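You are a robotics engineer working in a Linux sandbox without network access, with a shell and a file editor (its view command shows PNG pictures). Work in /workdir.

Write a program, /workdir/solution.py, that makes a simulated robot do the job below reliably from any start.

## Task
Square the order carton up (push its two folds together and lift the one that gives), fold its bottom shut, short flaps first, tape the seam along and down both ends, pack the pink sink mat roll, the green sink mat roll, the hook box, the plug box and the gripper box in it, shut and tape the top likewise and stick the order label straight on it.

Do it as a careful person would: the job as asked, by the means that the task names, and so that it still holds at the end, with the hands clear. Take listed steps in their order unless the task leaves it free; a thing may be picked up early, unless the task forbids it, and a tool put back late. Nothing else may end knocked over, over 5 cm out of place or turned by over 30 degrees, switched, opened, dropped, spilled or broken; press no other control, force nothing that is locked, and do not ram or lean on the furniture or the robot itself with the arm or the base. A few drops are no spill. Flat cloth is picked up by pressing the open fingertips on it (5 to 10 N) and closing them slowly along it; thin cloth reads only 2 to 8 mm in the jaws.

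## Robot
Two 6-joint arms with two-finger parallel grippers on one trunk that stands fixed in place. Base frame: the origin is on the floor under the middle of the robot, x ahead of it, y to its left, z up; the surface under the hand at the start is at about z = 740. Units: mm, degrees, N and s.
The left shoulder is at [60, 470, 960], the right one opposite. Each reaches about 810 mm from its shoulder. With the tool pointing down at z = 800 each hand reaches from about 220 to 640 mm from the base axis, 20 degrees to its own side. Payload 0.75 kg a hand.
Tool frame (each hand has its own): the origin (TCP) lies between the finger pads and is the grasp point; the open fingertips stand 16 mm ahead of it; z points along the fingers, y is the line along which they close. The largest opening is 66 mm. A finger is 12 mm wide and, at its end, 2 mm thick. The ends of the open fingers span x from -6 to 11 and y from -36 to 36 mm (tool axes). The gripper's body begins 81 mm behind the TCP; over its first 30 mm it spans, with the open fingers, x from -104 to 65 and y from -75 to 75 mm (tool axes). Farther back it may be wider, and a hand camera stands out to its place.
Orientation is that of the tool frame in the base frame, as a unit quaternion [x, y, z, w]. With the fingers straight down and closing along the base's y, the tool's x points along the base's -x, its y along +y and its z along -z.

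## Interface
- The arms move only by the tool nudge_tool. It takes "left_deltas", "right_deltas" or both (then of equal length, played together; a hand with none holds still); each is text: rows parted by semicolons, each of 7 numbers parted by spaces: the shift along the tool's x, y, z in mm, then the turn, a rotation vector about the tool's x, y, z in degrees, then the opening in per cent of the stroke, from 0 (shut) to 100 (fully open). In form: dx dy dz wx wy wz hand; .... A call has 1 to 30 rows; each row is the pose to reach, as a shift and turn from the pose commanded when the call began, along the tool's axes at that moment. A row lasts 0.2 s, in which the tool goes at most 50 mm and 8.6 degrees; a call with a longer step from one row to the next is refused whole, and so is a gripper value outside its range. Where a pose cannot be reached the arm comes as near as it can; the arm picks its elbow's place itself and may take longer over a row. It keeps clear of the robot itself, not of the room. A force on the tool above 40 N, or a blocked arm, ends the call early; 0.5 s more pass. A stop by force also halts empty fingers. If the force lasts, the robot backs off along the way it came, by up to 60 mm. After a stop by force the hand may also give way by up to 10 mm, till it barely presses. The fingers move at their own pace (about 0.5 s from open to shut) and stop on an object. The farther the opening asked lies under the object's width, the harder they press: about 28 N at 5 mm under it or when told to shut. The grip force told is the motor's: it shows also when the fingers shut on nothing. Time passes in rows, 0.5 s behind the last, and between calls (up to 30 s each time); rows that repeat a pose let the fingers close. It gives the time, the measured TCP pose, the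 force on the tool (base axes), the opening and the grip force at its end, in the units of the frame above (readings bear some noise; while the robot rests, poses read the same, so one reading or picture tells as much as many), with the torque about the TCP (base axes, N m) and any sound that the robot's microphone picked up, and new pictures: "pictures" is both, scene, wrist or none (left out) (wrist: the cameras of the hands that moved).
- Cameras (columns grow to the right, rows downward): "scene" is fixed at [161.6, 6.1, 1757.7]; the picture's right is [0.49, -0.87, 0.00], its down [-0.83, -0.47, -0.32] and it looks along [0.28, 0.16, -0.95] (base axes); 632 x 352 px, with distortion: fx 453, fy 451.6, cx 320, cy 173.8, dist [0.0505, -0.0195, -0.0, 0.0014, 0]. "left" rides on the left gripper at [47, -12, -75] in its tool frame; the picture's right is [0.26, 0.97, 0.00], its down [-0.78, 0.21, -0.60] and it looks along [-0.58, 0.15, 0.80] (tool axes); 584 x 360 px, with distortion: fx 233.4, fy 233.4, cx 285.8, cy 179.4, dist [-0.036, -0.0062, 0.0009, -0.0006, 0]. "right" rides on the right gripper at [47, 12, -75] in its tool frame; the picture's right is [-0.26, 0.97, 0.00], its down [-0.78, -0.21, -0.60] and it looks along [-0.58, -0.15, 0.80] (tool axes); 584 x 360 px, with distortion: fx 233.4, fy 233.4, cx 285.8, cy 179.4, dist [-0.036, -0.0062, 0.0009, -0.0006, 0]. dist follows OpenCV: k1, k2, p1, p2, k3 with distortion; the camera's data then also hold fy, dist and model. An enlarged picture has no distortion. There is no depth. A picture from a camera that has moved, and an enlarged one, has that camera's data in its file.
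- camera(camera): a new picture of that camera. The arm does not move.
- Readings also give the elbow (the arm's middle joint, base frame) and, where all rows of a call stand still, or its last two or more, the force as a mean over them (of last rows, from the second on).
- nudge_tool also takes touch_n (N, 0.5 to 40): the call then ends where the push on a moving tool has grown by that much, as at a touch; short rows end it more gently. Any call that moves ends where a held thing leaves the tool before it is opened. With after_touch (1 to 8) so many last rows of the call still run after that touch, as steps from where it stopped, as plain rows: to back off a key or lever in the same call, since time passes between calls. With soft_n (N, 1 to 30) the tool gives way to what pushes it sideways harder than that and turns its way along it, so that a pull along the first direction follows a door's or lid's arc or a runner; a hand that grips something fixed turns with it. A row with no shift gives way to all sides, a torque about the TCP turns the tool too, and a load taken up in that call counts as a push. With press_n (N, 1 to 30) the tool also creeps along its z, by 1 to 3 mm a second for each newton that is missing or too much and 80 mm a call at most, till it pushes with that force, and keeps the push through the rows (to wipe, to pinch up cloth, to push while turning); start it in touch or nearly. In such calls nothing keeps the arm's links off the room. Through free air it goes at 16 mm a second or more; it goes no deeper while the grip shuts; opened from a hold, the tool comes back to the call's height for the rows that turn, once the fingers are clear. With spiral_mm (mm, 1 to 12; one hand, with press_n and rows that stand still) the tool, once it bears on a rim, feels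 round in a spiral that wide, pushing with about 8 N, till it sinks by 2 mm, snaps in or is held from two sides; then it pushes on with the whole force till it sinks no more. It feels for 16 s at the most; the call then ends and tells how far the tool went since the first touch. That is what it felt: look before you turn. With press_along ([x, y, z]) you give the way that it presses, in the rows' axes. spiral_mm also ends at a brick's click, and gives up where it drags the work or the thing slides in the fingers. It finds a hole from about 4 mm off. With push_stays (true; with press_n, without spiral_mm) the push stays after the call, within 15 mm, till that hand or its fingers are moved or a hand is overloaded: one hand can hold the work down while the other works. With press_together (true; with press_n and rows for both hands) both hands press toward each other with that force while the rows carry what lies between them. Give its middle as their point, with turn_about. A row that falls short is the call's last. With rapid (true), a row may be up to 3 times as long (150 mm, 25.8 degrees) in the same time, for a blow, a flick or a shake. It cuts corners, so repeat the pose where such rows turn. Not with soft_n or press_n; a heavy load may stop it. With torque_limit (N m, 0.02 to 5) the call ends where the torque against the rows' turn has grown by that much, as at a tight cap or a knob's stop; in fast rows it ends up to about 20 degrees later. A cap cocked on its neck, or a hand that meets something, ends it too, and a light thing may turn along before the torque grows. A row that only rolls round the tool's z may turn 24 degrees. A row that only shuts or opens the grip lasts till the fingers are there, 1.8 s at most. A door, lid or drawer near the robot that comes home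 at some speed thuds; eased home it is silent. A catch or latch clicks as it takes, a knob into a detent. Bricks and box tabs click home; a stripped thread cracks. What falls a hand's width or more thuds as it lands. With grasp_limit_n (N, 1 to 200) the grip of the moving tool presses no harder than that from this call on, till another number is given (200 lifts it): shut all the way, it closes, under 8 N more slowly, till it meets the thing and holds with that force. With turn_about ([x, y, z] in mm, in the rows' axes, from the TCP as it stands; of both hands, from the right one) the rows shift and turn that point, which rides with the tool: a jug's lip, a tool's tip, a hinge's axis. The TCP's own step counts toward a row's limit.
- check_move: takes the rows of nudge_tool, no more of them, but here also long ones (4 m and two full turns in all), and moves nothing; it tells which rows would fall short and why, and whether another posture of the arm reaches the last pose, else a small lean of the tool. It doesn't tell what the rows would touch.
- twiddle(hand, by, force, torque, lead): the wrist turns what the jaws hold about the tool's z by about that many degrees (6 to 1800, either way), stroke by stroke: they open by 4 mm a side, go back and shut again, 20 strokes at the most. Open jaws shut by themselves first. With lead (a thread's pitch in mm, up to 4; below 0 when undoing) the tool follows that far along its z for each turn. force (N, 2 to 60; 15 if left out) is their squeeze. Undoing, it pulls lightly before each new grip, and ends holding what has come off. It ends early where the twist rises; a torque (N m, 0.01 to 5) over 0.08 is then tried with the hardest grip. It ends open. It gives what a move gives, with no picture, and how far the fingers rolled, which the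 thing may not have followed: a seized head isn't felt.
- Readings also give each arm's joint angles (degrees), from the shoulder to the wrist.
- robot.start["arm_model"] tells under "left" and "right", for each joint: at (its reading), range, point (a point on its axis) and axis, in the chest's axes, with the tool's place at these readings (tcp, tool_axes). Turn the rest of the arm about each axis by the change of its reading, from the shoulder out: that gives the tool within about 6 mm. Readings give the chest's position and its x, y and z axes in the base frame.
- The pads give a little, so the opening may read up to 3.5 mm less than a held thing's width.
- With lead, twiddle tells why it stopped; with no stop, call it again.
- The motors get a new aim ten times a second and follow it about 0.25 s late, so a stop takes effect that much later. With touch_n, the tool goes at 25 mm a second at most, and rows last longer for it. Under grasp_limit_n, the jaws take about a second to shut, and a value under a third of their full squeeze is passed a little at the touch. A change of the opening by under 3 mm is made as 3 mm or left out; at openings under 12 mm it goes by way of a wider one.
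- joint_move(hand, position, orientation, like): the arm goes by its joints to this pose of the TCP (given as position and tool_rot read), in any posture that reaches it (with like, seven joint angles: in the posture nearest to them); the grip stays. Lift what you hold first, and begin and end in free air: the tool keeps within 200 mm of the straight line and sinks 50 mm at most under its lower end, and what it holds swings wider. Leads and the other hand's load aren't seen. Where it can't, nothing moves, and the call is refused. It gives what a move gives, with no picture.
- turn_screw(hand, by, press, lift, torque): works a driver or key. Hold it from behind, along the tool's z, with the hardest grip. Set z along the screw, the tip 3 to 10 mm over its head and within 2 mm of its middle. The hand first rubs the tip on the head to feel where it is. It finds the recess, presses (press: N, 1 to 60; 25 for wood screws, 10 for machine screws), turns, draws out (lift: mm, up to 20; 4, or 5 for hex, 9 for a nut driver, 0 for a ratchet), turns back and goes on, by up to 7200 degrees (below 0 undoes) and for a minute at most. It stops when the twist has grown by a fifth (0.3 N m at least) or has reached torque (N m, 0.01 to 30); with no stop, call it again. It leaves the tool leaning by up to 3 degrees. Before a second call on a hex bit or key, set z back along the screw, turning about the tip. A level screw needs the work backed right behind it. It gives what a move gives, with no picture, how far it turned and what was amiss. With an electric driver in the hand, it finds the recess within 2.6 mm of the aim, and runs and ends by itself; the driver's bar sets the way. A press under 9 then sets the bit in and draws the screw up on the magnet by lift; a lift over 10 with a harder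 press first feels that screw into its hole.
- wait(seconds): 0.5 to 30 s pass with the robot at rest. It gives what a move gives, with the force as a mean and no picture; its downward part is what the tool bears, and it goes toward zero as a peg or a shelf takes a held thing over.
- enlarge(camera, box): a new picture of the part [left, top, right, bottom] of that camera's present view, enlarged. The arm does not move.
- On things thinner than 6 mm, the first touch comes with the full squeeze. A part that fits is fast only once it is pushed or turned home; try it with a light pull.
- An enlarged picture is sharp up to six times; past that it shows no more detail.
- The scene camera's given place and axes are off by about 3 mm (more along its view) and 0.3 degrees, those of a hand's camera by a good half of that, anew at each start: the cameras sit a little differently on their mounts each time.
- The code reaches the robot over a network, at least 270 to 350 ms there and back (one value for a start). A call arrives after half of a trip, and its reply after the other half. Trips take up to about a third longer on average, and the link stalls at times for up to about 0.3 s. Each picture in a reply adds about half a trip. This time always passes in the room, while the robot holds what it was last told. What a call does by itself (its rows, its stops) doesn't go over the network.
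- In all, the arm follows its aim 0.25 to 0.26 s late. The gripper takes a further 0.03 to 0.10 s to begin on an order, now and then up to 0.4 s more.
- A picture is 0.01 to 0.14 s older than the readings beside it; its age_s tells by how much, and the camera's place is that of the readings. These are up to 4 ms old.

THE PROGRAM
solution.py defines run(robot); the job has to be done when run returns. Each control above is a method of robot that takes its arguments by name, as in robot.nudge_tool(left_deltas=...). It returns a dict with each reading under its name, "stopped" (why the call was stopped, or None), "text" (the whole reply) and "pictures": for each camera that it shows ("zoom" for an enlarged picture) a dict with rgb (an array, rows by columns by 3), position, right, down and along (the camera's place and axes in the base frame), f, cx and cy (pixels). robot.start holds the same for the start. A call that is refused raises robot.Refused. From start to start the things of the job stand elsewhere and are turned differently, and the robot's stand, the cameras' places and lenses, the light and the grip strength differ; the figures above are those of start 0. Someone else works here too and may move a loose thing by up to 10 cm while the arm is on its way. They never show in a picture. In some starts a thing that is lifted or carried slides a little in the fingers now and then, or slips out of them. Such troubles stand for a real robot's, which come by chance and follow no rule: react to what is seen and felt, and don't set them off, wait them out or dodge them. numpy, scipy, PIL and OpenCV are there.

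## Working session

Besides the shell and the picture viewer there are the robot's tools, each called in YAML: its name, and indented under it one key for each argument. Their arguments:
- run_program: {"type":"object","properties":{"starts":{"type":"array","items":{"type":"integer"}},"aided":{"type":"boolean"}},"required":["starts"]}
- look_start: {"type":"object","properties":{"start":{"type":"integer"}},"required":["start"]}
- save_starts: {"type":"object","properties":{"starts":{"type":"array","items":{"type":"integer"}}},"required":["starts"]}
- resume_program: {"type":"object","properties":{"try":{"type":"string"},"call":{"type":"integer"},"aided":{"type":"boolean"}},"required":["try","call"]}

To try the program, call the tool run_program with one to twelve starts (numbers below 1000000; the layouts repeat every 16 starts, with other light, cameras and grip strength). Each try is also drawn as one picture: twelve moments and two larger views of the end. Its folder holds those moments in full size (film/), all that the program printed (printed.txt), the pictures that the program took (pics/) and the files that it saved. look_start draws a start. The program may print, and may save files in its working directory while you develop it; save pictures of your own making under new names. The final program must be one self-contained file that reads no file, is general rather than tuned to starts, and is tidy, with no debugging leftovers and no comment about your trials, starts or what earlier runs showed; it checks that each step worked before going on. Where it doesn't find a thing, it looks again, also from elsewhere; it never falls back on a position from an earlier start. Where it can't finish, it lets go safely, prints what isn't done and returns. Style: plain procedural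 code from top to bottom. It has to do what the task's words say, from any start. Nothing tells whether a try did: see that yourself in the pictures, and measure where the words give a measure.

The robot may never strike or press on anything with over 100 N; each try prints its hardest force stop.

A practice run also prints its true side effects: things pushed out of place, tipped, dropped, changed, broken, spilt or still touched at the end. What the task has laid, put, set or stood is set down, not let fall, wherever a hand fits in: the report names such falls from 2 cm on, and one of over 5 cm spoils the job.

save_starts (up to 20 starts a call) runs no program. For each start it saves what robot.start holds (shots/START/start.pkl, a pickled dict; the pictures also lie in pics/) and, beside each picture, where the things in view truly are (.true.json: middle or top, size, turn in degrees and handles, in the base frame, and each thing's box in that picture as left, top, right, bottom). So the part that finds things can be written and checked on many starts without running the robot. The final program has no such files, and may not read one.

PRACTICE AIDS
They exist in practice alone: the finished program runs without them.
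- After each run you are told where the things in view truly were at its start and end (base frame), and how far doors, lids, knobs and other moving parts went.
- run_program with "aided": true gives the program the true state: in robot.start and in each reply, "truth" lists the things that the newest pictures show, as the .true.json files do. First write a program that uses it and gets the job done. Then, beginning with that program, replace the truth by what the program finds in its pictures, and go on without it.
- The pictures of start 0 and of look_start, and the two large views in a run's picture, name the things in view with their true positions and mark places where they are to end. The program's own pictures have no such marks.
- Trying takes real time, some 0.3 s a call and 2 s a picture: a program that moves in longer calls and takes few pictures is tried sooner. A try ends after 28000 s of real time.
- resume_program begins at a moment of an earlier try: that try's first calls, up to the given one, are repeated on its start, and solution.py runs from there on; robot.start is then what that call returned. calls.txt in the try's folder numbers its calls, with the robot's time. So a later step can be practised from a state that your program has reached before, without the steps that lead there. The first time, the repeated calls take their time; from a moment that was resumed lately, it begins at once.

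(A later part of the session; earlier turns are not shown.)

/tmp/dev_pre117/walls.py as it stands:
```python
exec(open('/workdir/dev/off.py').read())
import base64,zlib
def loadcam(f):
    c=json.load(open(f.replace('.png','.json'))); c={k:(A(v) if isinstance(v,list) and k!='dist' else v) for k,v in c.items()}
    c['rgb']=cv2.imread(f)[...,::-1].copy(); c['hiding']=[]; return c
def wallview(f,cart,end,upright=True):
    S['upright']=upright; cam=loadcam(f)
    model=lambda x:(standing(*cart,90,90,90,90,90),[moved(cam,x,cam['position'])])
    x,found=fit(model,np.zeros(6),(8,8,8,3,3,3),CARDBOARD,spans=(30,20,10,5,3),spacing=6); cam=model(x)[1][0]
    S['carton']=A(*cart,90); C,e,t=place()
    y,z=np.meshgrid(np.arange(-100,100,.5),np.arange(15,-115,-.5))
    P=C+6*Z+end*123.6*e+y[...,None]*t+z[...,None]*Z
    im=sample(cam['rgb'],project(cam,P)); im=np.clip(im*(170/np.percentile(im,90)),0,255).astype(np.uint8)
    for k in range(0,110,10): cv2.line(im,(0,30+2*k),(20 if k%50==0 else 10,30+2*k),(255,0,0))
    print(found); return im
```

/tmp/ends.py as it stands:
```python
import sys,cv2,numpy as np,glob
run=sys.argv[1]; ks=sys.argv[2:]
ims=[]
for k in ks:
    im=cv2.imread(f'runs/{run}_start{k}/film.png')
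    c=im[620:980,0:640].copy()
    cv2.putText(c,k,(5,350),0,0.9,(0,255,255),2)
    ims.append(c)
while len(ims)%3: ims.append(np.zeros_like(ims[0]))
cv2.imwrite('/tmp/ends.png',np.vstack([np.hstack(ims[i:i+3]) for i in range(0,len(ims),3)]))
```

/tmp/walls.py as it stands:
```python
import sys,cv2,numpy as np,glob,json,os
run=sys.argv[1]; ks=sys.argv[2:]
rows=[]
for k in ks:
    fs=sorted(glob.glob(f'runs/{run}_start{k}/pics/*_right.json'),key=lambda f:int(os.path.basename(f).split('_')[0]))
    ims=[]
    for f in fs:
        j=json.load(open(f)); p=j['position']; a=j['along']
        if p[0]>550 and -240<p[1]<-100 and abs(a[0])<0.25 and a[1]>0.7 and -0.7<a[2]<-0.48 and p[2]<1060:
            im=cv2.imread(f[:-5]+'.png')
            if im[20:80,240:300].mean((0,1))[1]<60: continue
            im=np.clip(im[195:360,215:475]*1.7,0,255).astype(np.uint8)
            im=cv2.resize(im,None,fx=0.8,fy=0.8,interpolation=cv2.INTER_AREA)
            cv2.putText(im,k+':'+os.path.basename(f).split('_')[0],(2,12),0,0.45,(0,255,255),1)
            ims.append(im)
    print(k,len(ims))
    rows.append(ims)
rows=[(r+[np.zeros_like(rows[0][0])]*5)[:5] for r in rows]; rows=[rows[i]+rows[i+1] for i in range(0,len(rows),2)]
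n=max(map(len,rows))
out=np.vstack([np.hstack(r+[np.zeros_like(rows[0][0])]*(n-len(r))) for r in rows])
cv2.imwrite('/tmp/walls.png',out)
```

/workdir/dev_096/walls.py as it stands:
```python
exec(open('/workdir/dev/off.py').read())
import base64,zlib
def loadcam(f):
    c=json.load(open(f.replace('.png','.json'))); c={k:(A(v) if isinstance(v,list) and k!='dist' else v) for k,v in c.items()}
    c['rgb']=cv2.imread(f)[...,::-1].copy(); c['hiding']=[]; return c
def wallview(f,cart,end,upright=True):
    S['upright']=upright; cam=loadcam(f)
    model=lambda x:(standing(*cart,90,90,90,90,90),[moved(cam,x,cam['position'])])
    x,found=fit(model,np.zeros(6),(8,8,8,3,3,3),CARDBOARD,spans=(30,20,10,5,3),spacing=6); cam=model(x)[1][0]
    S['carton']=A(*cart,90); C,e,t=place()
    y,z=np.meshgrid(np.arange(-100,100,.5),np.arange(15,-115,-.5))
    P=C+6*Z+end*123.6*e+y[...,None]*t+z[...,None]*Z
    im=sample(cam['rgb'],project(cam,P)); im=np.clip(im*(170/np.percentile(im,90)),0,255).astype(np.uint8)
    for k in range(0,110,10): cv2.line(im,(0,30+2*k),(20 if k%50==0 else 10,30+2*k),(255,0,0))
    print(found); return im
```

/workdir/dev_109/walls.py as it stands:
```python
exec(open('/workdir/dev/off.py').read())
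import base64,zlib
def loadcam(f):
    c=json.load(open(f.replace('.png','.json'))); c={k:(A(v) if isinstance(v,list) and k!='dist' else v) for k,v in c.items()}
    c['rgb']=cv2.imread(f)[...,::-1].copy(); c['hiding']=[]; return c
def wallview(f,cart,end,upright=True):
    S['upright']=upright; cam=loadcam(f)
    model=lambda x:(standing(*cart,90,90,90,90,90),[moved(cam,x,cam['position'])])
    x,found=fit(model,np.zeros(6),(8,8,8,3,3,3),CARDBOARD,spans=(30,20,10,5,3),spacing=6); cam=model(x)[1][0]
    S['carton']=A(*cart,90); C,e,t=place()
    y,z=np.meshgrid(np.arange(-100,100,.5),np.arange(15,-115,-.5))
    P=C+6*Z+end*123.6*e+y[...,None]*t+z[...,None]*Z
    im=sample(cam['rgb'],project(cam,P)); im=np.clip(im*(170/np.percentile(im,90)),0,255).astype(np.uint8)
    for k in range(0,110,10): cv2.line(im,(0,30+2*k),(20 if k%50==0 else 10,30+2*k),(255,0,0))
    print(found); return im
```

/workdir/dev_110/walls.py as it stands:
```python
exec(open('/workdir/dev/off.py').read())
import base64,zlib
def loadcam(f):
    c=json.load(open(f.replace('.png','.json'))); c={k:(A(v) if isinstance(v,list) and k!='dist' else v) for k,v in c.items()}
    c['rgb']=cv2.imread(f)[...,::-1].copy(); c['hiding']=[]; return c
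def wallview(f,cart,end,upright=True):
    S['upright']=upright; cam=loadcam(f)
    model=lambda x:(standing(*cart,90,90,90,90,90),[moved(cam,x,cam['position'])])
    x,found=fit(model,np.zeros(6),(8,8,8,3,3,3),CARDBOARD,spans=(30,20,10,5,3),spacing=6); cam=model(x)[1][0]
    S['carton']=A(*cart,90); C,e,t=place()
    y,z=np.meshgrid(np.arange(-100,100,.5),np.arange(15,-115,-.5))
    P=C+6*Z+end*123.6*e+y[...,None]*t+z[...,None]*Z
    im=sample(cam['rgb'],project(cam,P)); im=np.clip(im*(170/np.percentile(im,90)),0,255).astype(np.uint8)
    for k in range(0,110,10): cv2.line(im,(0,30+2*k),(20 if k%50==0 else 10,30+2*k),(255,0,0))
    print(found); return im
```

run_program:
  starts: [140,141,142,143,144,145,146,147,148,149,150,151]
  aided: false

```text
start 140: the program ran to its end; ended at 1845 s after 964 calls; force stops 0; side effects: none; picture: runs/119_start140/film.png
truly, at the start (base frame, mm): sink mat roll middle [410.0, 310.0, 760.0], turned 0.0 degrees; order carton inside top [395.0, 120.0, 828.0], turned -90.0 degrees; sink mat roll middle [410.0, 385.0, 760.0], turned 0.0 degrees; hook box middle [345.0, -230.0, 757.0], turned 0.0 degrees; plug box middle [440.0, -230.0, 757.0], turned 0.0 degrees; gripper box middle [530.0, -230.0, 755.0], turned 0.0 degrees; order label middle [620.0, 330.0, 815.0], turned -90.0 degrees; order carton back bottom flap middle [346.0, -50.0, 752.0], turned to 0.0 degrees (shut 90.0, open 0.0); order carton back wall middle [440.0, -50.0, 752.0], turned to 178.0 degrees (shut 90.0, open 0.0); order carton back top flap middle [534.0, -50.0, 752.0], turned to 0.0 degrees (shut 90.0, open 0.0); order carton left bottom flap middle [350.0, 155.0, 749.0], turned to 0.0 degrees (shut 90.0, open 0.0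); order carton front bottom flap middle [346.0, 120.0, 742.0], turned to 0.0 degrees (shut 90.0, open 0.0); order carton left wall middle [440.0, 155.0, 749.0], turned to 2.0 degrees (shut 90.0, open 0.0); red tape gun middle [458.0, -358.0, 769.0], turned 5.0 degrees; order carton left top flap middle [530.0, 155.0, 749.0], turned to 0.0 degrees (shut 90.0, open 0.0); order carton front top flap middle [534.0, 120.0, 742.0], turned to 0.0 degrees (shut 90.0, open 0.0)
truly, at the end (base frame, mm): order carton middle [399.0, 79.0, 792.0], turned 2.0 degrees; order label middle [403.0, 35.0, 845.0], turned -89.0 degrees; door lever middle [139.0, 672.0, 1021.0], turned to -0.0 degrees (shut 0.0, open 40.0); stock tape roll middle [430.0, 530.0, 764.0], turned -90.0 degrees; red tape gun middle [450.0, -350.0, 769.0], turned 5.0 degrees
truly, parts that move: order carton back bottom flap turns from 90 (shut) to 0 (open) degrees: 0 at the start, -105.1 to 90.3 on the way, 90 at the end; order carton back wall turns from 90 (shut) to 0 (open) degrees: 178 at the start, 45 to 178 on the way, 90.6 at the end; order carton back top flap turns from 90 (shut) to 0 (open) degrees: 0 at the start, -107 to 90.3 on the way, 90.1 at the end; order carton left bottom flap turns from 90 (shut) to 0 (open) degrees: 0 at the start, -0.1 to 125 on the way, 89.7 at the end; order carton front bottom flap turns from 90 (shut) to 0 (open) degrees: 0 at the start, -105.7 to 90.3 on the way, 90 at the end; order carton left wall turns from 90 (shut) to 0 (open) degrees: 2 at the start, 2 to 135 on the way, 89.4 at the end; order carton left top flap turns from 90 (shut) to 0 (open) degrees: 0 at the start, 0 to 123 on the way, 90 at the end; order carton front top flap turns from 90 (shut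) to 0 (open) degrees: 0 at the start, -104.5 to 90.3 on the way, 90.2 at the end
Done: find the carton.
Done: square the carton up.
Done: stand it bottom up.
Done: shut and tape the bottom.
Done: turn the carton over.
Done: pack the goods.
Done: shut and tape the top.
Done: stick the label on.

start 141: the program ran to its end; ended at 2003 s after 1095 calls; force stops 0; side effects: none; picture: runs/119_start141/film.png
truly, at the start (base frame, mm): sink mat roll middle [410.0, 310.0, 760.0], turned 0.0 degrees; order carton inside top [395.0, 120.0, 828.0], turned -90.0 degrees; sink mat roll middle [410.0, 385.0, 760.0], turned 0.0 degrees; hook box middle [345.0, -230.0, 757.0], turned 0.0 degrees; plug box middle [440.0, -230.0, 757.0], turned 0.0 degrees; gripper box middle [530.0, -230.0, 755.0], turned 0.0 degrees; order label middle [620.0, 330.0, 815.0], turned -90.0 degrees; order carton left bottom flap middle [350.0, 155.0, 749.0], turned to 0.0 degrees (shut 90.0, open 0.0); order carton back bottom flap middle [346.0, -50.0, 752.0], turned to 0.0 degrees (shut 90.0, open 0.0); order carton left wall middle [440.0, 155.0, 749.0], turned to 2.0 degrees (shut 90.0, open 0.0); order carton front bottom flap middle [346.0, 120.0, 742.0], turned to 0.0 degrees (shut 90.0, open 0.0); order carton back wall middle [440.0, -50.0, 752.0], turned to 178.0 degrees (shut 90.0, open 0.0); order carton left top flap middle [530.0, 155.0, 749.0], turned to 0.0 degrees (shut 90.0, open 0.0); order carton back top flap middle [534.0, -50.0, 752.0], turned to 0.0 degrees (shut 90.0, open 0.0); order carton front top flap middle [534.0, 120.0, 742.0], turned to 0.0 degrees (shut 90.0, open 0.0); label feeder middle [646.0, 330.0, 777.0], turned -90.0 degrees
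truly, at the end (base frame, mm): order carton middle [397.0, 79.0, 792.0], turned 2.0 degrees; order label middle [401.0, 36.0, 845.0], turned -88.0 degrees; door lever middle [139.0, 672.0, 1021.0], turned to -0.0 degrees (shut 0.0, open 40.0); stock tape roll middle [430.0, 530.0, 764.0], turned -90.0 degrees; red tape gun middle [454.0, -356.0, 769.0], turned 2.0 degrees
truly, parts that move: order carton left bottom flap turns from 90 (shut) to 0 (open) degrees: 0 at the start, 0 to 124.6 on the way, 89.7 at the end; order carton back bottom flap turns from 90 (shut) to 0 (open) degrees: 0 at the start, -108 to 90.3 on the way, 90 at the end; order carton left wall turns from 90 (shut) to 0 (open) degrees: 2 at the start, 2 to 135 on the way, 89.2 at the end; order carton front bottom flap turns from 90 (shut) to 0 (open) degrees: 0 at the start, -106.7 to 90.3 on the way, 90 at the end; order carton back wall turns from 90 (shut) to 0 (open) degrees: 178 at the start, 45 to 178 on the way, 90.8 at the end; order carton left top flap turns from 90 (shut) to 0 (open) degrees: 0 at the start, 0 to 125.6 on the way, 90 at the end; order carton back top flap turns from 90 (shut) to 0 (open) degrees: 0 at the start, -106.8 to 90.3 on the way, 90.2 at the end; order carton front top flap turns from 90 (shut) to 0 (open) degrees: 0 at the start, -108.1 to 90.3 on the way, 90.3 at the end
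Done: find the carton.
Done: square the carton up.
Done: stand it bottom up.
Done: shut and tape the bottom.
Done: turn the carton over.
Done: pack the goods.
Done: shut and tape the top.
Done: stick the label on.

start 142: the program ran to its end; ended at 1930 s after 1024 calls; force stops 0; side effects: none; picture: runs/119_start142/film.png
truly, at the start (base frame, mm): order carton middle [440.0, 120.0, 742.0], turned -90.0 degrees; sink mat roll middle [410.0, 310.0, 760.0], turned 0.0 degrees; order carton inside top [395.0, 120.0, 828.0], turned -90.0 degrees; sink mat roll middle [410.0, 385.0, 760.0], turned 0.0 degrees; hook box middle [345.0, -230.0, 757.0], turned 0.0 degrees; plug box middle [440.0, -230.0, 757.0], turned 0.0 degrees; gripper box middle [530.0, -230.0, 755.0], turned 0.0 degrees; order label middle [620.0, 330.0, 815.0], turned -90.0 degrees; order carton back bottom flap middle [346.0, -50.0, 752.0], turned to 0.0 degrees (shut 90.0, open 0.0); order carton back wall middle [440.0, -50.0, 752.0], turned to 178.0 degrees (shut 90.0, open 0.0); order carton left bottom flap middle [350.0, 155.0, 749.0], turned to 0.0 degrees (shut 90.0, open 0.0); order carton left wall middle [440.0, 155.0, 749.0], turned to 2.0 degrees (shut 90.0, open 0.0); order carton front bottom flap middle [346.0, 120.0, 742.0], turned to 0.0 degrees (shut 90.0, open 0.0); order carton left top flap middle [530.0, 155.0, 749.0], turned to 0.0 degrees (shut 90.0, open 0.0); order carton back top flap middle [534.0, -50.0, 752.0], turned to 0.0 degrees (shut 90.0, open 0.0); order carton front top flap middle [534.0, 120.0, 742.0], turned to 0.0 degrees (shut 90.0, open 0.0)
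truly, at the end (base frame, mm): order carton middle [400.0, 81.0, 792.0], turned 1.0 degrees; order label middle [402.0, 35.0, 845.0], turned -89.0 degrees; door lever middle [139.0, 672.0, 1021.0], turned to -0.0 degrees (shut 0.0, open 40.0); stock tape roll middle [430.0, 530.0, 764.0], turned -90.0 degrees; red tape gun middle [461.0, -361.0, 769.0], turned 3.0 degrees
truly, parts that move: order carton back bottom flap turns from 90 (shut) to 0 (open) degrees: 0 at the start, -107.5 to 90.3 on the way, 90 at the end; order carton back wall turns from 90 (shut) to 0 (open) degrees: 178 at the start, 45 to 178 on the way, 90.5 at the end; order carton left bottom flap turns from 90 (shut) to 0 (open) degrees: 0 at the start, 0 to 126.1 on the way, 89.7 at the end; order carton left wall turns from 90 (shut) to 0 (open) degrees: 2 at the start, 2 to 135 on the way, 89.5 at the end; order carton front bottom flap turns from 90 (shut) to 0 (open) degrees: 0 at the start, -105.9 to 90.3 on the way, 90 at the end; order carton left top flap turns from 90 (shut) to 0 (open) degrees: 0 at the start, 0 to 125.9 on the way, 90 at the end; order carton back top flap turns from 90 (shut) to 0 (open) degrees: 0 at the start, -106.7 to 90.3 on the way, 90.2 at the end; order carton front top flap turns from 90 (shut) to 0 (open) degrees: 0 at the start, -107.8 to 90.3 on the way, 90.2 at the end
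Done: find the carton.
Done: square the carton up.
Done: stand it bottom up.
Done: shut and tape the bottom.
Done: turn the carton over.
Done: pack the goods.
Done: shut and tape the top.
Done: stick the label on.

start 143: the program ran to its end; ended at 1803 s after 947 calls; force stops 0; side effects: none; picture: runs/119_start143/film.png
truly, at the start (base frame, mm): sink mat roll middle [410.0, 310.0, 760.0], turned 0.0 degrees; order carton inside top [395.0, 120.0, 828.0], turned -90.0 degrees; sink mat roll middle [410.0, 385.0, 760.0], turned 0.0 degrees; hook box middle [345.0, -230.0, 757.0], turned 0.0 degrees; plug box middle [440.0, -230.0, 757.0], turned 0.0 degrees; gripper box middle [530.0, -230.0, 755.0], turned 0.0 degrees; order label middle [620.0, 330.0, 815.0], turned -90.0 degrees; order carton left bottom flap middle [350.0, 155.0, 749.0], turned to 0.0 degrees (shut 90.0, open 0.0); order carton left wall middle [440.0, 155.0, 749.0], turned to 2.0 degrees (shut 90.0, open 0.0); order carton front bottom flap middle [346.0, 120.0, 742.0], turned to 0.0 degrees (shut 90.0, open 0.0); order carton left top flap middle [530.0, 155.0, 749.0], turned to 0.0 degrees (shut 90.0, open 0.0); order carton front top flap middle [534.0, 120.0, 742.0], turned to 0.0 degrees (shut 90.0, open 0.0); order carton back bottom flap middle [346.0, -50.0, 752.0], turned to 0.0 degrees (shut 90.0, open 0.0); order carton back wall middle [440.0, -50.0, 752.0], turned to 178.0 degrees (shut 90.0, open 0.0); label feeder middle [646.0, 330.0, 777.0], turned -90.0 degrees; order carton back top flap middle [534.0, -50.0, 752.0], turned to 0.0 degrees (shut 90.0, open 0.0)
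truly, at the end (base frame, mm): order carton middle [402.0, 79.0, 792.0], turned 1.0 degrees; order label middle [405.0, 33.0, 845.0], turned -89.0 degrees; door lever middle [139.0, 672.0, 1021.0], turned to -0.0 degrees (shut 0.0, open 40.0); stock tape roll middle [430.0, 530.0, 764.0], turned -90.0 degrees; red tape gun middle [456.0, -352.0, 769.0], turned 5.0 degrees
truly, parts that move: order carton left bottom flap turns from 90 (shut) to 0 (open) degrees: 0 at the start, 0 to 123.5 on the way, 89.7 at the end; order carton left wall turns from 90 (shut) to 0 (open) degrees: 2 at the start, 2 to 135 on the way, 89.2 at the end; order carton front bottom flap turns from 90 (shut) to 0 (open) degrees: 0 at the start, -106.5 to 90.3 on the way, 90 at the end; order carton left top flap turns from 90 (shut) to 0 (open) degrees: 0 at the start, 0 to 123.4 on the way, 90 at the end; order carton front top flap turns from 90 (shut) to 0 (open) degrees: 0 at the start, -107.7 to 90.3 on the way, 90.2 at the end; order carton back bottom flap turns from 90 (shut) to 0 (open) degrees: 0 at the start, -107.3 to 90.3 on the way, 90 at the end; order carton back wall turns from 90 (shut) to 0 (open) degrees: 178 at the start, 45 to 178 on the way, 90.8 at the end; order carton back top flap turns from 90 (shut) to 0 (open) degrees: 0 at the start, -106.1 to 90.3 on the way, 90.1 at the end
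Done: find the carton.
Done: square the carton up.
Done: stand it bottom up.
Done: shut and tape the bottom.
Done: turn the carton over.
Done: pack the goods.
Done: shut and tape the top.
Done: stick the label on.

start 144: the program ran to its end; ended at 1845 s after 958 calls; force stops 0; side effects: none; picture: runs/119_start144/film.png
truly, at the start (base frame, mm): sink mat roll middle [434.0, 317.0, 760.0], turned -169.0 degrees; order carton inside top [395.0, 120.0, 828.0], turned -90.0 degrees; sink mat roll middle [459.0, 409.0, 760.0], turned 176.0 degrees; hook box middle [349.0, -274.0, 757.0], turned 10.0 degrees; plug box middle [463.0, -256.0, 757.0], turned -83.0 degrees; gripper box middle [543.0, -245.0, 755.0], turned 88.0 degrees; order label middle [657.0, 324.0, 815.0], turned -77.0 degrees; order carton back bottom flap middle [346.0, -50.0, 752.0], turned to 0.0 degrees (shut 90.0, open 0.0); order carton back wall middle [440.0, -50.0, 752.0], turned to 178.0 degrees (shut 90.0, open 0.0); order carton left bottom flap middle [350.0, 155.0, 749.0], turned to 0.0 degrees (shut 90.0, open 0.0); order carton back top flap middle [534.0, -50.0, 752.0], turned to 0.0 degrees (shut 90.0, open 0.0); order carton left wall middle [440.0, 155.0, 749.0], turned to 2.0 degrees (shut 90.0, open 0.0); order carton front bottom flap middle [346.0, 120.0, 742.0], turned to 0.0 degrees (shut 90.0, open 0.0); order carton left top flap middle [530.0, 155.0, 749.0], turned to 0.0 degrees (shut 90.0, open 0.0); red tape gun middle [468.0, -404.0, 769.0], turned 3.0 degrees; leaflet middle [720.0, -25.0, 873.0], turned -93.0 degrees
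truly, at the end (base frame, mm): order carton middle [405.0, 77.0, 792.0], turned 2.0 degrees; order label middle [410.0, 36.0, 845.0], turned -87.0 degrees; door lever middle [139.0, 672.0, 1021.0], turned to -0.0 degrees (shut 0.0, open 40.0); stock tape roll middle [430.0, 530.0, 764.0], turned -90.0 degrees
truly, parts that move: order carton back bottom flap turns from 90 (shut) to 0 (open) degrees: 0 at the start, -107.1 to 90.3 on the way, 90 at the end; order carton back wall turns from 90 (shut) to 0 (open) degrees: 178 at the start, 45 to 178 on the way, 90.6 at the end; order carton left bottom flap turns from 90 (shut) to 0 (open) degrees: 0 at the start, 0 to 122.9 on the way, 89.7 at the end; order carton back top flap turns from 90 (shut) to 0 (open) degrees: 0 at the start, -106.1 to 90.3 on the way, 90.1 at the end; order carton left wall turns from 90 (shut) to 0 (open) degrees: 2 at the start, 2 to 135 on the way, 89.4 at the end; order carton front bottom flap turns from 90 (shut) to 0 (open) degrees: 0 at the start, -106.8 to 90.3 on the way, 90 at the end; order carton left top flap turns from 90 (shut) to 0 (open) degrees: 0 at the start, 0 to 124.3 on the way, 90 at the end; door lever turns from 0 (shut) to 40 (open) degrees: -0 at the start, -0 to -0 on the way, -0 at the end
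Done: find the carton.
Done: square the carton up.
Done: stand it bottom up.
Done: shut and tape the bottom.
Done: turn the carton over.
Done: pack the goods.
Done: shut and tape the top.
Done: stick the label on.

start 145: the program ran to its end; ended at 2091 s after 1095 calls; force stops 0; side effects: none; picture: runs/119_start145/film.png
truly, at the start (base frame, mm): sink mat roll middle [464.0, 300.0, 760.0], turned -169.0 degrees; order carton inside top [351.0, 92.0, 828.0], turned -93.0 degrees; sink mat roll middle [427.0, 418.0, 760.0], turned 2.0 degrees; hook box middle [350.0, -241.0, 757.0], turned -23.0 degrees; plug box middle [447.0, -239.0, 757.0], turned -1.0 degrees; gripper box middle [533.0, -232.0, 755.0], turned 5.0 degrees; order label middle [646.0, 315.0, 815.0], turned -77.0 degrees; order carton back bottom flap middle [294.0, -76.0, 752.0], turned to 0.0 degrees (shut 90.0, open 0.0); order carton back wall middle [388.0, -80.0, 752.0], turned to 178.0 degrees (shut 90.0, open 0.0); order carton left bottom flap middle [308.0, 129.0, 749.0], turned to 0.0 degrees (shut 90.0, open 0.0); order carton left wall middle [397.0, 125.0, 749.0], turned to 2.0 degrees (shut 90.0, open 0.0); order carton front bottom flap middle [302.0, 94.0, 742.0], turned to 0.0 degrees (shut 90.0, open 0.0); order carton left top flap middle [487.0, 121.0, 749.0], turned to 0.0 degrees (shut 90.0, open 0.0); order carton back top flap middle [482.0, -84.0, 752.0], turned to 0.0 degrees (shut 90.0, open 0.0); order carton front top flap middle [490.0, 86.0, 742.0], turned to 0.0 degrees (shut 90.0, open 0.0); stock tape roll middle [430.0, 530.0, 764.0], turned -90.0 degrees
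truly, at the end (base frame, mm): order carton middle [405.0, 78.0, 792.0], turned -1.0 degrees; order label middle [412.0, 31.0, 845.0], turned -91.0 degrees; door lever middle [139.0, 672.0, 1021.0], turned to -0.0 degrees (shut 0.0, open 40.0); stock tape roll middle [430.0, 530.0, 764.0], turned -90.0 degrees; red tape gun middle [459.0, -359.0, 769.0], turned -4.0 degrees
truly, parts that move: order carton back bottom flap turns from 90 (shut) to 0 (open) degrees: 0 at the start, -104.8 to 90.3 on the way, 90 at the end; order carton back wall turns from 90 (shut) to 0 (open) degrees: 178 at the start, 45 to 178 on the way, 90.8 at the end; order carton left bottom flap turns from 90 (shut) to 0 (open) degrees: 0 at the start, 0 to 123.4 on the way, 89.7 at the end; order carton left wall turns from 90 (shut) to 0 (open) degrees: 2 at the start, 2 to 135 on the way, 89.2 at the end; order carton front bottom flap turns from 90 (shut) to 0 (open) degrees: 0 at the start, -106.6 to 90.3 on the way, 90 at the end; order carton left top flap turns from 90 (shut) to 0 (open) degrees: 0 at the start, 0 to 123.5 on the way, 90 at the end; order carton back top flap turns from 90 (shut) to 0 (open) degrees: 0 at the start, -106.7 to 90.3 on the way, 90.1 at the end; order carton front top flap turns from 90 (shut) to 0 (open) degrees: 0 at the start, -106.8 to 90.3 on the way, 90.2 at the end
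Done: find the carton.
Done: square the carton up.
Done: stand it bottom up.
Done: shut and tape the bottom.
Done: turn the carton over.
Done: pack the goods.
Done: shut and tape the top.
Done: stick the label on.

start 146: the program ran to its end; ended at 1878 s after 1075 calls; force stops 0; side effects: none; picture: runs/119_start146/film.png
truly, at the start (base frame, mm): sink mat roll middle [400.0, 328.0, 760.0], turned 179.0 degrees; order carton inside top [395.0, 120.0, 828.0], turned -90.0 degrees; sink mat roll middle [410.0, 385.0, 760.0], turned 0.0 degrees; hook box middle [345.0, -230.0, 757.0], turned 0.0 degrees; plug box middle [440.0, -230.0, 757.0], turned 0.0 degrees; gripper box middle [518.0, -221.0, 755.0], turned 173.0 degrees; order label middle [620.0, 330.0, 815.0], turned -90.0 degrees; order carton left bottom flap middle [350.0, 155.0, 749.0], turned to 0.0 degrees (shut 90.0, open 0.0); order carton left wall middle [440.0, 155.0, 749.0], turned to 2.0 degrees (shut 90.0, open 0.0); order carton front bottom flap middle [346.0, 120.0, 742.0], turned to 0.0 degrees (shut 90.0, open 0.0); order carton left top flap middle [530.0, 155.0, 749.0], turned to 0.0 degrees (shut 90.0, open 0.0); order carton front top flap middle [534.0, 120.0, 742.0], turned to 0.0 degrees (shut 90.0, open 0.0); order carton back bottom flap middle [346.0, -50.0, 752.0], turned to 0.0 degrees (shut 90.0, open 0.0); label feeder middle [646.0, 330.0, 777.0], turned -90.0 degrees; order carton back wall middle [440.0, -50.0, 752.0], turned to 178.0 degrees (shut 90.0, open 0.0); stock tape roll middle [430.0, 530.0, 764.0], turned -90.0 degrees
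truly, at the end (base frame, mm): order carton middle [398.0, 77.0, 792.0], turned 1.0 degrees; order label middle [403.0, 31.0, 845.0], turned -89.0 degrees; door lever middle [139.0, 672.0, 1021.0], turned to -0.0 degrees (shut 0.0, open 40.0); stock tape roll middle [430.0, 530.0, 764.0], turned -90.0 degrees; red tape gun middle [461.0, -346.0, 769.0], turned 3.0 degrees
truly, parts that move: order carton left bottom flap turns from 90 (shut) to 0 (open) degrees: 0 at the start, 0 to 126.5 on the way, 89.7 at the end; order carton left wall turns from 90 (shut) to 0 (open) degrees: 2 at the start, 2 to 135 on the way, 88.7 at the end; order carton front bottom flap turns from 90 (shut) to 0 (open) degrees: 0 at the start, -105.3 to 90.3 on the way, 90 at the end; order carton left top flap turns from 90 (shut) to 0 (open) degrees: 0 at the start, 0 to 124.3 on the way, 90 at the end; order carton front top flap turns from 90 (shut) to 0 (open) degrees: 0 at the start, -106.8 to 90.3 on the way, 90.2 at the end; order carton back bottom flap turns from 90 (shut) to 0 (open) degrees: 0 at the start, -108.1 to 90.3 on the way, 90 at the end; order carton back wall turns from 90 (shut) to 0 (open) degrees: 178 at the start, 45 to 178 on the way, 91.3 at the end; door lever turns from 0 (shut) to 40 (open) degrees: -0 at the start, -0 to -0 on the way, -0 at the end
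Done: find the carton.
Done: square the carton up.
Done: stand it bottom up.
Done: shut and tape the bottom.
Done: turn the carton over.
Done: pack the goods.
Done: shut and tape the top.
Done: stick the label on.

start 147: the program ran to its end; ended at 1748 s after 959 calls; force stops 0; side effects: none; picture: runs/119_start147/film.png
truly, at the start (base frame, mm): order carton middle [440.0, 120.0, 742.0], turned -90.0 degrees; sink mat roll middle [410.0, 310.0, 760.0], turned 0.0 degrees; order carton inside top [395.0, 120.0, 828.0], turned -90.0 degrees; sink mat roll middle [410.0, 385.0, 760.0], turned 0.0 degrees; hook box middle [295.0, -224.0, 757.0], turned 79.0 degrees; plug box middle [440.0, -230.0, 757.0], turned 0.0 degrees; gripper box middle [561.0, -235.0, 755.0], turned -12.0 degrees; order label middle [620.0, 330.0, 815.0], turned -90.0 degrees; order carton back bottom flap middle [346.0, -50.0, 752.0], turned to 0.0 degrees (shut 90.0, open 0.0); order carton back wall middle [440.0, -50.0, 752.0], turned to 178.0 degrees (shut 90.0, open 0.0); order carton front bottom flap middle [346.0, 120.0, 742.0], turned to 0.0 degrees (shut 90.0, open 0.0); order carton back top flap middle [534.0, -50.0, 752.0], turned to 0.0 degrees (shut 90.0, open 0.0); order carton left bottom flap middle [350.0, 155.0, 749.0], turned to 0.0 degrees (shut 90.0, open 0.0); order carton left wall middle [440.0, 155.0, 749.0], turned to 2.0 degrees (shut 90.0, open 0.0); stock tape roll middle [430.0, 530.0, 764.0], turned -90.0 degrees; label feeder middle [646.0, 330.0, 777.0], turned -90.0 degrees
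truly, at the end (base frame, mm): order carton middle [403.0, 76.0, 792.0], turned 1.0 degrees; order label middle [409.0, 32.0, 845.0], turned -89.0 degrees; door lever middle [139.0, 672.0, 1021.0], turned to -0.0 degrees (shut 0.0, open 40.0); stock tape roll middle [430.0, 530.0, 764.0], turned -90.0 degrees; red tape gun middle [463.0, -346.0, 769.0], turned 5.0 degrees
truly, parts that move: order carton back bottom flap turns from 90 (shut) to 0 (open) degrees: 0 at the start, -108.4 to 90.3 on the way, 90 at the end; order carton back wall turns from 90 (shut) to 0 (open) degrees: 178 at the start, 45 to 178 on the way, 90.7 at the end; order carton front bottom flap turns from 90 (shut) to 0 (open) degrees: 0 at the start, -106.1 to 90.3 on the way, 90 at the end; order carton back top flap turns from 90 (shut) to 0 (open) degrees: 0 at the start, -106.5 to 90.3 on the way, 90.2 at the end; order carton left bottom flap turns from 90 (shut) to 0 (open) degrees: 0 at the start, 0 to 125.1 on the way, 89.7 at the end; order carton left wall turns from 90 (shut) to 0 (open) degrees: 2 at the start, 2 to 135 on the way, 89.3 at the end; door lever turns from 0 (shut) to 40 (open) degrees: -0 at the start, -0 to -0 on the way, -0 at the end; order carton left top flap turns from 90 (shut) to 0 (open) degrees: 0 at the start, 0 to 125.6 on the way, 90 at the end
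Done: find the carton.
Done: square the carton up.
Done: stand it bottom up.
Done: shut and tape the bottom.
Done: turn the carton over.
Done: pack the goods.
Done: shut and tape the top.
Done: stick the label on.

start 148: the program ran to its end; ended at 1746 s after 971 calls; force stops 0; side effects: none; picture: runs/119_start148/film.png
truly, at the start (base frame, mm): sink mat roll middle [410.0, 310.0, 760.0], turned 0.0 degrees; order carton inside top [395.0, 120.0, 828.0], turned -90.0 degrees; sink mat roll middle [446.0, 405.0, 760.0], turned 162.0 degrees; hook box middle [345.0, -230.0, 757.0], turned 0.0 degrees; plug box middle [460.0, -238.0, 757.0], turned 88.0 degrees; gripper box middle [547.0, -227.0, 755.0], turned -174.0 degrees; order label middle [620.0, 330.0, 815.0], turned -90.0 degrees; order carton back bottom flap middle [346.0, -50.0, 752.0], turned to 0.0 degrees (shut 90.0, open 0.0); order carton back wall middle [440.0, -50.0, 752.0], turned to 178.0 degrees (shut 90.0, open 0.0); order carton back top flap middle [534.0, -50.0, 752.0], turned to 0.0 degrees (shut 90.0, open 0.0); order carton front bottom flap middle [346.0, 120.0, 742.0], turned to 0.0 degrees (shut 90.0, open 0.0); order carton left bottom flap middle [350.0, 155.0, 749.0], turned to 0.0 degrees (shut 90.0, open 0.0); order carton left wall middle [440.0, 155.0, 749.0], turned to 2.0 degrees (shut 90.0, open 0.0); order carton front top flap middle [534.0, 120.0, 742.0], turned to 0.0 degrees (shut 90.0, open 0.0); order carton left top flap middle [530.0, 155.0, 749.0], turned to 0.0 degrees (shut 90.0, open 0.0); red tape gun middle [459.0, -358.0, 769.0], turned 5.0 degrees
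truly, at the end (base frame, mm): order carton middle [403.0, 79.0, 792.0], turned 0.0 degrees; order label middle [411.0, 37.0, 845.0], turned -89.0 degrees; door lever middle [139.0, 672.0, 1021.0], turned to -0.0 degrees (shut 0.0, open 40.0); stock tape roll middle [430.0, 530.0, 764.0], turned -90.0 degrees; red tape gun middle [463.0, -357.0, 769.0], turned 5.0 degrees
truly, parts that move: order carton back bottom flap turns from 90 (shut) to 0 (open) degrees: 0 at the start, -108.2 to 90.3 on the way, 90 at the end; order carton back wall turns from 90 (shut) to 0 (open) degrees: 178 at the start, 45 to 178 on the way, 90.2 at the end; order carton back top flap turns from 90 (shut) to 0 (open) degrees: 0 at the start, -106.8 to 90.3 on the way, 90.1 at the end; order carton front bottom flap turns from 90 (shut) to 0 (open) degrees: 0 at the start, -106.1 to 90.3 on the way, 90 at the end; order carton left bottom flap turns from 90 (shut) to 0 (open) degrees: 0 at the start, 0 to 126 on the way, 89.7 at the end; order carton left wall turns from 90 (shut) to 0 (open) degrees: 2 at the start, 2 to 135 on the way, 89.8 at the end; order carton front top flap turns from 90 (shut) to 0 (open) degrees: 0 at the start, -107.4 to 90.3 on the way, 90.2 at the end; order carton left top flap turns from 90 (shut) to 0 (open) degrees: 0 at the start, 0 to 125.4 on the way, 90 at the end
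Done: find the carton.
Done: square the carton up.
Done: stand it bottom up.
Done: shut and tape the bottom.
Done: turn the carton over.
Done: pack the goods.
Done: shut and tape the top.
Done: stick the label on.

start 149: the program ran to its end; ended at 1946 s after 993 calls; force stops 0; side effects: none; picture: runs/119_start149/film.png
truly, at the start (base frame, mm): order carton middle [401.0, 109.0, 742.0], turned -85.0 degrees; sink mat roll middle [510.0, 293.0, 760.0], turned -5.0 degrees; order carton inside top [356.0, 105.0, 828.0], turned -85.0 degrees; sink mat roll middle [503.0, 373.0, 760.0], turned 5.0 degrees; hook box middle [347.0, -226.0, 757.0], turned 8.0 degrees; plug box middle [450.0, -229.0, 757.0], turned 22.0 degrees; gripper box middle [541.0, -266.0, 755.0], turned 25.0 degrees; order label middle [687.0, 328.0, 815.0], turned -90.0 degrees; order carton left top flap middle [487.0, 151.0, 749.0], turned to 0.0 degrees (shut 90.0, open 0.0); order carton left wall middle [398.0, 144.0, 749.0], turned to 2.0 degrees (shut 90.0, open 0.0); order carton front top flap middle [494.0, 117.0, 742.0], turned to 0.0 degrees (shut 90.0, open 0.0); order carton left bottom flap middle [308.0, 136.0, 749.0], turned to 0.0 degrees (shut 90.0, open 0.0); order carton back bottom flap middle [321.0, -68.0, 752.0], turned to 0.0 degrees (shut 90.0, open 0.0); order carton right bottom flap middle [328.0, -103.0, 745.0], turned to -0.0 degrees (shut 90.0, open 0.0); stock tape roll middle [430.0, 530.0, 764.0], turned -90.0 degrees; order carton front bottom flap middle [307.0, 101.0, 742.0], turned to 0.0 degrees (shut 90.0, open 0.0)
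truly, at the end (base frame, mm): order carton middle [408.0, 78.0, 792.0], turned -2.0 degrees; order label middle [406.0, 31.0, 845.0], turned -91.0 degrees; stock tape roll middle [430.0, 530.0, 764.0], turned -90.0 degrees
truly, parts that move: order carton left top flap turns from 90 (shut) to 0 (open) degrees: 0 at the start, 0 to 123.9 on the way, 90 at the end; order carton left wall turns from 90 (shut) to 0 (open) degrees: 2 at the start, 2 to 135 on the way, 89.6 at the end; order carton front top flap turns from 90 (shut) to 0 (open) degrees: 0 at the start, -109.7 to 90.3 on the way, 90.2 at the end; order carton left bottom flap turns from 90 (shut) to 0 (open) degrees: 0 at the start, 0 to 125.2 on the way, 89.7 at the end; order carton back bottom flap turns from 90 (shut) to 0 (open) degrees: 0 at the start, -106.8 to 90.3 on the way, 90 at the end; order carton right bottom flap turns from 90 (shut) to 0 (open) degrees: -0 at the start, -1.1 to 123.7 on the way, 89.7 at the end; order carton front bottom flap turns from 90 (shut) to 0 (open) degrees: 0 at the start, -106.5 to 90.3 on the way, 90 at the end; order carton back wall turns from 90 (shut) to 0 (open) degrees: 178 at the start, 45 to 178 on the way, 90.4 at the end
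Done: find the carton.
Done: square the carton up.
Done: stand it bottom up.
Done: shut and tape the bottom.
Done: turn the carton over.
Done: pack the goods.
Done: shut and tape the top.
Done: stick the label on.

start 150: the program ran to its end; ended at 1737 s after 929 calls; force stops 0; side effects: none; picture: runs/119_start150/film.png
truly, at the start (base frame, mm): order carton middle [440.0, 120.0, 742.0], turned -90.0 degrees; sink mat roll middle [372.0, 313.0, 760.0], turned -173.0 degrees; order carton inside top [395.0, 120.0, 828.0], turned -90.0 degrees; sink mat roll middle [410.0, 385.0, 760.0], turned 0.0 degrees; hook box middle [345.0, -230.0, 757.0], turned 0.0 degrees; plug box middle [440.0, -230.0, 757.0], turned 0.0 degrees; gripper box middle [530.0, -230.0, 755.0], turned 0.0 degrees; order label middle [620.0, 330.0, 815.0], turned -90.0 degrees; order carton back bottom flap middle [346.0, -50.0, 752.0], turned to 0.0 degrees (shut 90.0, open 0.0); order carton back wall middle [440.0, -50.0, 752.0], turned to 178.0 degrees (shut 90.0, open 0.0); order carton left wall middle [440.0, 155.0, 749.0], turned to 2.0 degrees (shut 90.0, open 0.0); order carton left bottom flap middle [350.0, 155.0, 749.0], turned to 0.0 degrees (shut 90.0, open 0.0); stock tape roll middle [430.0, 530.0, 764.0], turned -90.0 degrees; order carton back top flap middle [534.0, -50.0, 752.0], turned to 0.0 degrees (shut 90.0, open 0.0); order carton left top flap middle [530.0, 155.0, 749.0], turned to 0.0 degrees (shut 90.0, open 0.0); label feeder middle [646.0, 330.0, 777.0], turned -90.0 degrees
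truly, at the end (base frame, mm): order carton middle [408.0, 88.0, 792.0], turned -1.0 degrees; order label middle [410.0, 47.0, 845.0], turned -90.0 degrees; door lever middle [139.0, 672.0, 1021.0], turned to -0.0 degrees (shut 0.0, open 40.0); stock tape roll middle [430.0, 530.0, 764.0], turned -90.0 degrees; red tape gun middle [460.0, -362.0, 769.0], turned 2.0 degrees
truly, parts that move: order carton back bottom flap turns from 90 (shut) to 0 (open) degrees: 0 at the start, -106.4 to 90.3 on the way, 90 at the end; order carton back wall turns from 90 (shut) to 0 (open) degrees: 178 at the start, 45 to 178 on the way, 90.4 at the end; order carton left wall turns from 90 (shut) to 0 (open) degrees: 2 at the start, 2 to 135 on the way, 89.6 at the end; order carton left bottom flap turns from 90 (shut) to 0 (open) degrees: 0 at the start, 0 to 126.5 on the way, 89.7 at the end; order carton back top flap turns from 90 (shut) to 0 (open) degrees: 0 at the start, -104.4 to 90.3 on the way, 90.2 at the end; order carton left top flap turns from 90 (shut) to 0 (open) degrees: 0 at the start, 0 to 125.8 on the way, 90 at the end; door lever turns from 0 (shut) to 40 (open) degrees: -0 at the start, -0 to -0 on the way, -0 at the end; order carton front top flap turns from 90 (shut) to 0 (open) degrees: 0 at the start, -108.2 to 90.3 on the way, 90.3 at the end
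Done: find the carton.
Done: square the carton up.
Done: stand it bottom up.
Done: shut and tape the bottom.
Done: turn the carton over.
Done: pack the goods.
Done: shut and tape the top.
Done: stick the label on.

start 151: the program ran to its end; ended at 1066 s after 582 calls; force stops 0; side effects: none; picture: runs/119_start151/film.png
truly, at the start (base frame, mm): sink mat roll middle [410.0, 310.0, 760.0], turned 0.0 degrees; order carton inside top [395.0, 120.0, 828.0], turned -90.0 degrees; sink mat roll middle [363.0, 403.0, 760.0], turned -174.0 degrees; hook box middle [345.0, -230.0, 757.0], turned 0.0 degrees; plug box middle [440.0, -230.0, 757.0], turned 0.0 degrees; gripper box middle [530.0, -230.0, 755.0], turned 0.0 degrees; order label middle [620.0, 330.0, 815.0], turned -90.0 degrees; order carton back bottom flap middle [346.0, -50.0, 752.0], turned to 0.0 degrees (shut 90.0, open 0.0); order carton left bottom flap middle [350.0, 155.0, 749.0], turned to 0.0 degrees (shut 90.0, open 0.0); order carton back wall middle [440.0, -50.0, 752.0], turned to 178.0 degrees (shut 90.0, open 0.0); order carton left wall middle [440.0, 155.0, 749.0], turned to 2.0 degrees (shut 90.0, open 0.0); order carton front bottom flap middle [346.0, 120.0, 742.0], turned to 0.0 degrees (shut 90.0, open 0.0); order carton left top flap middle [530.0, 155.0, 749.0], turned to 0.0 degrees (shut 90.0, open 0.0); order carton back top flap middle [534.0, -50.0, 752.0], turned to 0.0 degrees (shut 90.0, open 0.0); order carton front top flap middle [534.0, 120.0, 742.0], turned to 0.0 degrees (shut 90.0, open 0.0); stock tape roll middle [430.0, 530.0, 764.0], turned -90.0 degrees
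truly, at the end (base frame, mm): order carton middle [380.0, -91.0, 792.0], turned 180.0 degrees; sink mat roll middle [384.0, -69.0, 767.0], turned 0.0 degrees; order carton inside top [380.0, -4.0, 748.0], turned 180.0 degrees; sink mat roll middle [384.0, 44.0, 768.0], turned 178.0 degrees; hook box middle [314.0, -155.0, 762.0], turned -137.0 degrees; plug box middle [440.0, -230.0, 757.0], turned 0.0 degrees; gripper box middle [530.0, -230.0, 755.0], turned 0.0 degrees; order label middle [620.0, 330.0, 815.0], turned -90.0 degrees; door lever middle [139.0, 672.0, 1021.0], turned to -0.0 degrees (shut 0.0, open 40.0); stock tape roll middle [430.0, 530.0, 764.0], turned -90.0 degrees; order carton back top flap middle [379.0, 95.0, 884.0], turned to -16.9 degrees (shut 90.0, open 0.0); red tape gun middle [469.0, -361.0, 769.0], turned 3.0 degrees
truly, parts that move: order carton back bottom flap turns from 90 (shut) to 0 (open) degrees: 0 at the start, -106 to 90.3 on the way, 90.1 at the end; order carton left bottom flap turns from 90 (shut) to 0 (open) degrees: 0 at the start, 0 to 125.2 on the way, 89.8 at the end; order carton back wall turns from 90 (shut) to 0 (open) degrees: 178 at the start, 45 to 178 on the way, 90.4 at the end; order carton left wall turns from 90 (shut) to 0 (open) degrees: 2 at the start, 2 to 135 on the way, 89.6 at the end; order carton front bottom flap turns from 90 (shut) to 0 (open) degrees: 0 at the start, -107.4 to 90.3 on the way, 90.1 at the end; order carton left top flap turns from 90 (shut) to 0 (open) degrees: 0 at the start, 0 to 0.1 on the way, 0.1 at the end; order carton back top flap turns from 90 (shut) to 0 (open) degrees: 0 at the start, -19.5 to 1.4 on the way, -16.9 at the end; order carton front top flap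 turns from 90 (shut) to 0 (open) degrees: 0 at the start, -20.6 to 3.9 on the way, -15.9 at the end
Done: find the carton.
Done: square the carton up.
Done: stand it bottom up.
Done: shut and tape the bottom.
Done: turn the carton over.
Stopped, as the hook box could not be made out from close by. Not done: pack the goods; shut and tape the top; stick the label on.
```

```bash
cd /workdir; python3 /tmp/ends.py 119 140 141 142 143 144 145 146 147 148 149 150 151; python3 /tmp/walls.py 119 140 141 142 143 144 145; cp /tmp/walls.png /tmp/walls1.png; python3 /tmp/walls.py 119 146 147 148 149 150 150; tail -60 runs/119_start151/calls.txt | cut -c1-160; ls runs/119_start151/pics | tail -30
```

```text
140 4
141 5
142 7
143 4
144 5
145 8
146 4
147 4
148 6
149 4
150 4
150 4
523 988.3 s nudge_tool
524 990.8 s nudge_tool
525 991.8 s nudge_tool
526 993.4 s nudge_tool
527 994.5 s nudge_tool
528 998.0 s nudge_tool
529 998.3 s camera
530 999.7 s nudge_tool
531 1000.7 s nudge_tool
532 1005.2 s nudge_tool
533 1005.5 s enlarge
534 1006.1 s enlarge
535 1006.7 s enlarge
536 1008.0 s nudge_tool
537 1013.7 s nudge_tool
538 1014.0 s camera
539 1015.4 s nudge_tool
540 1019.4 s nudge_tool
541 1019.7 s camera
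542 1022.7 s nudge_tool
543 1023.7 s nudge_tool
544 1024.0 s camera
545 1026.0 s nudge_tool
546 1027.1 s nudge_tool
547 1027.3 s camera
548 1027.8 s enlarge
549 1029.5 s nudge_tool
550 1029.7 s camera
551 1031.1 s nudge_tool
552 1032.2 s nudge_tool
553 1032.5 s camera
554 1034.3 s nudge_tool
555 1034.6 s camera
556 1035.0 s enlarge
557 1036.7 s nudge_tool
558 1037.0 s camera
559 1038.4 s nudge_tool
560 1038.7 s camera
561 1040.5 s nudge_tool
562 1041.5 s nudge_tool
563 1041.8 s camera
564 1042.3 s enlarge
565 1043.9 s nudge_tool
566 1044.2 s camera
567 1045.7 s nudge_tool
568 1046.7 s nudge_tool
569 1047.0 s camera
570 1048.8 s nudge_tool
571 1049.1 s camera
572 1049.6 s enlarge
573 1051.2 s nudge_tool
574 1051.5 s camera
575 1053.3 s nudge_tool
576 1055.1 s nudge_tool
577 1056.1 s nudge_tool
578 1057.7 s nudge_tool
579 1059.2 s nudge_tool
580 1061.0 s nudge_tool
581 1062.0 s nudge_tool
582 1065.6 s nudge_tool
599_right.json
599_right.png
600_zoom.json
600_zoom.png
602_right.json
602_right.png
605_right.json
605_right.png
608_right.json
608_right.png
609_zoom.json
609_zoom.png
611_right.json
611_right.png
613_right.json
613_right.png
616_right.json
616_right.png
617_zoom.json
617_zoom.png
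619_right.json
619_right.png
622_right.json
622_right.png
624_right.json
624_right.png
625_zoom.json
625_zoom.png
627_right.json
627_right.png
```

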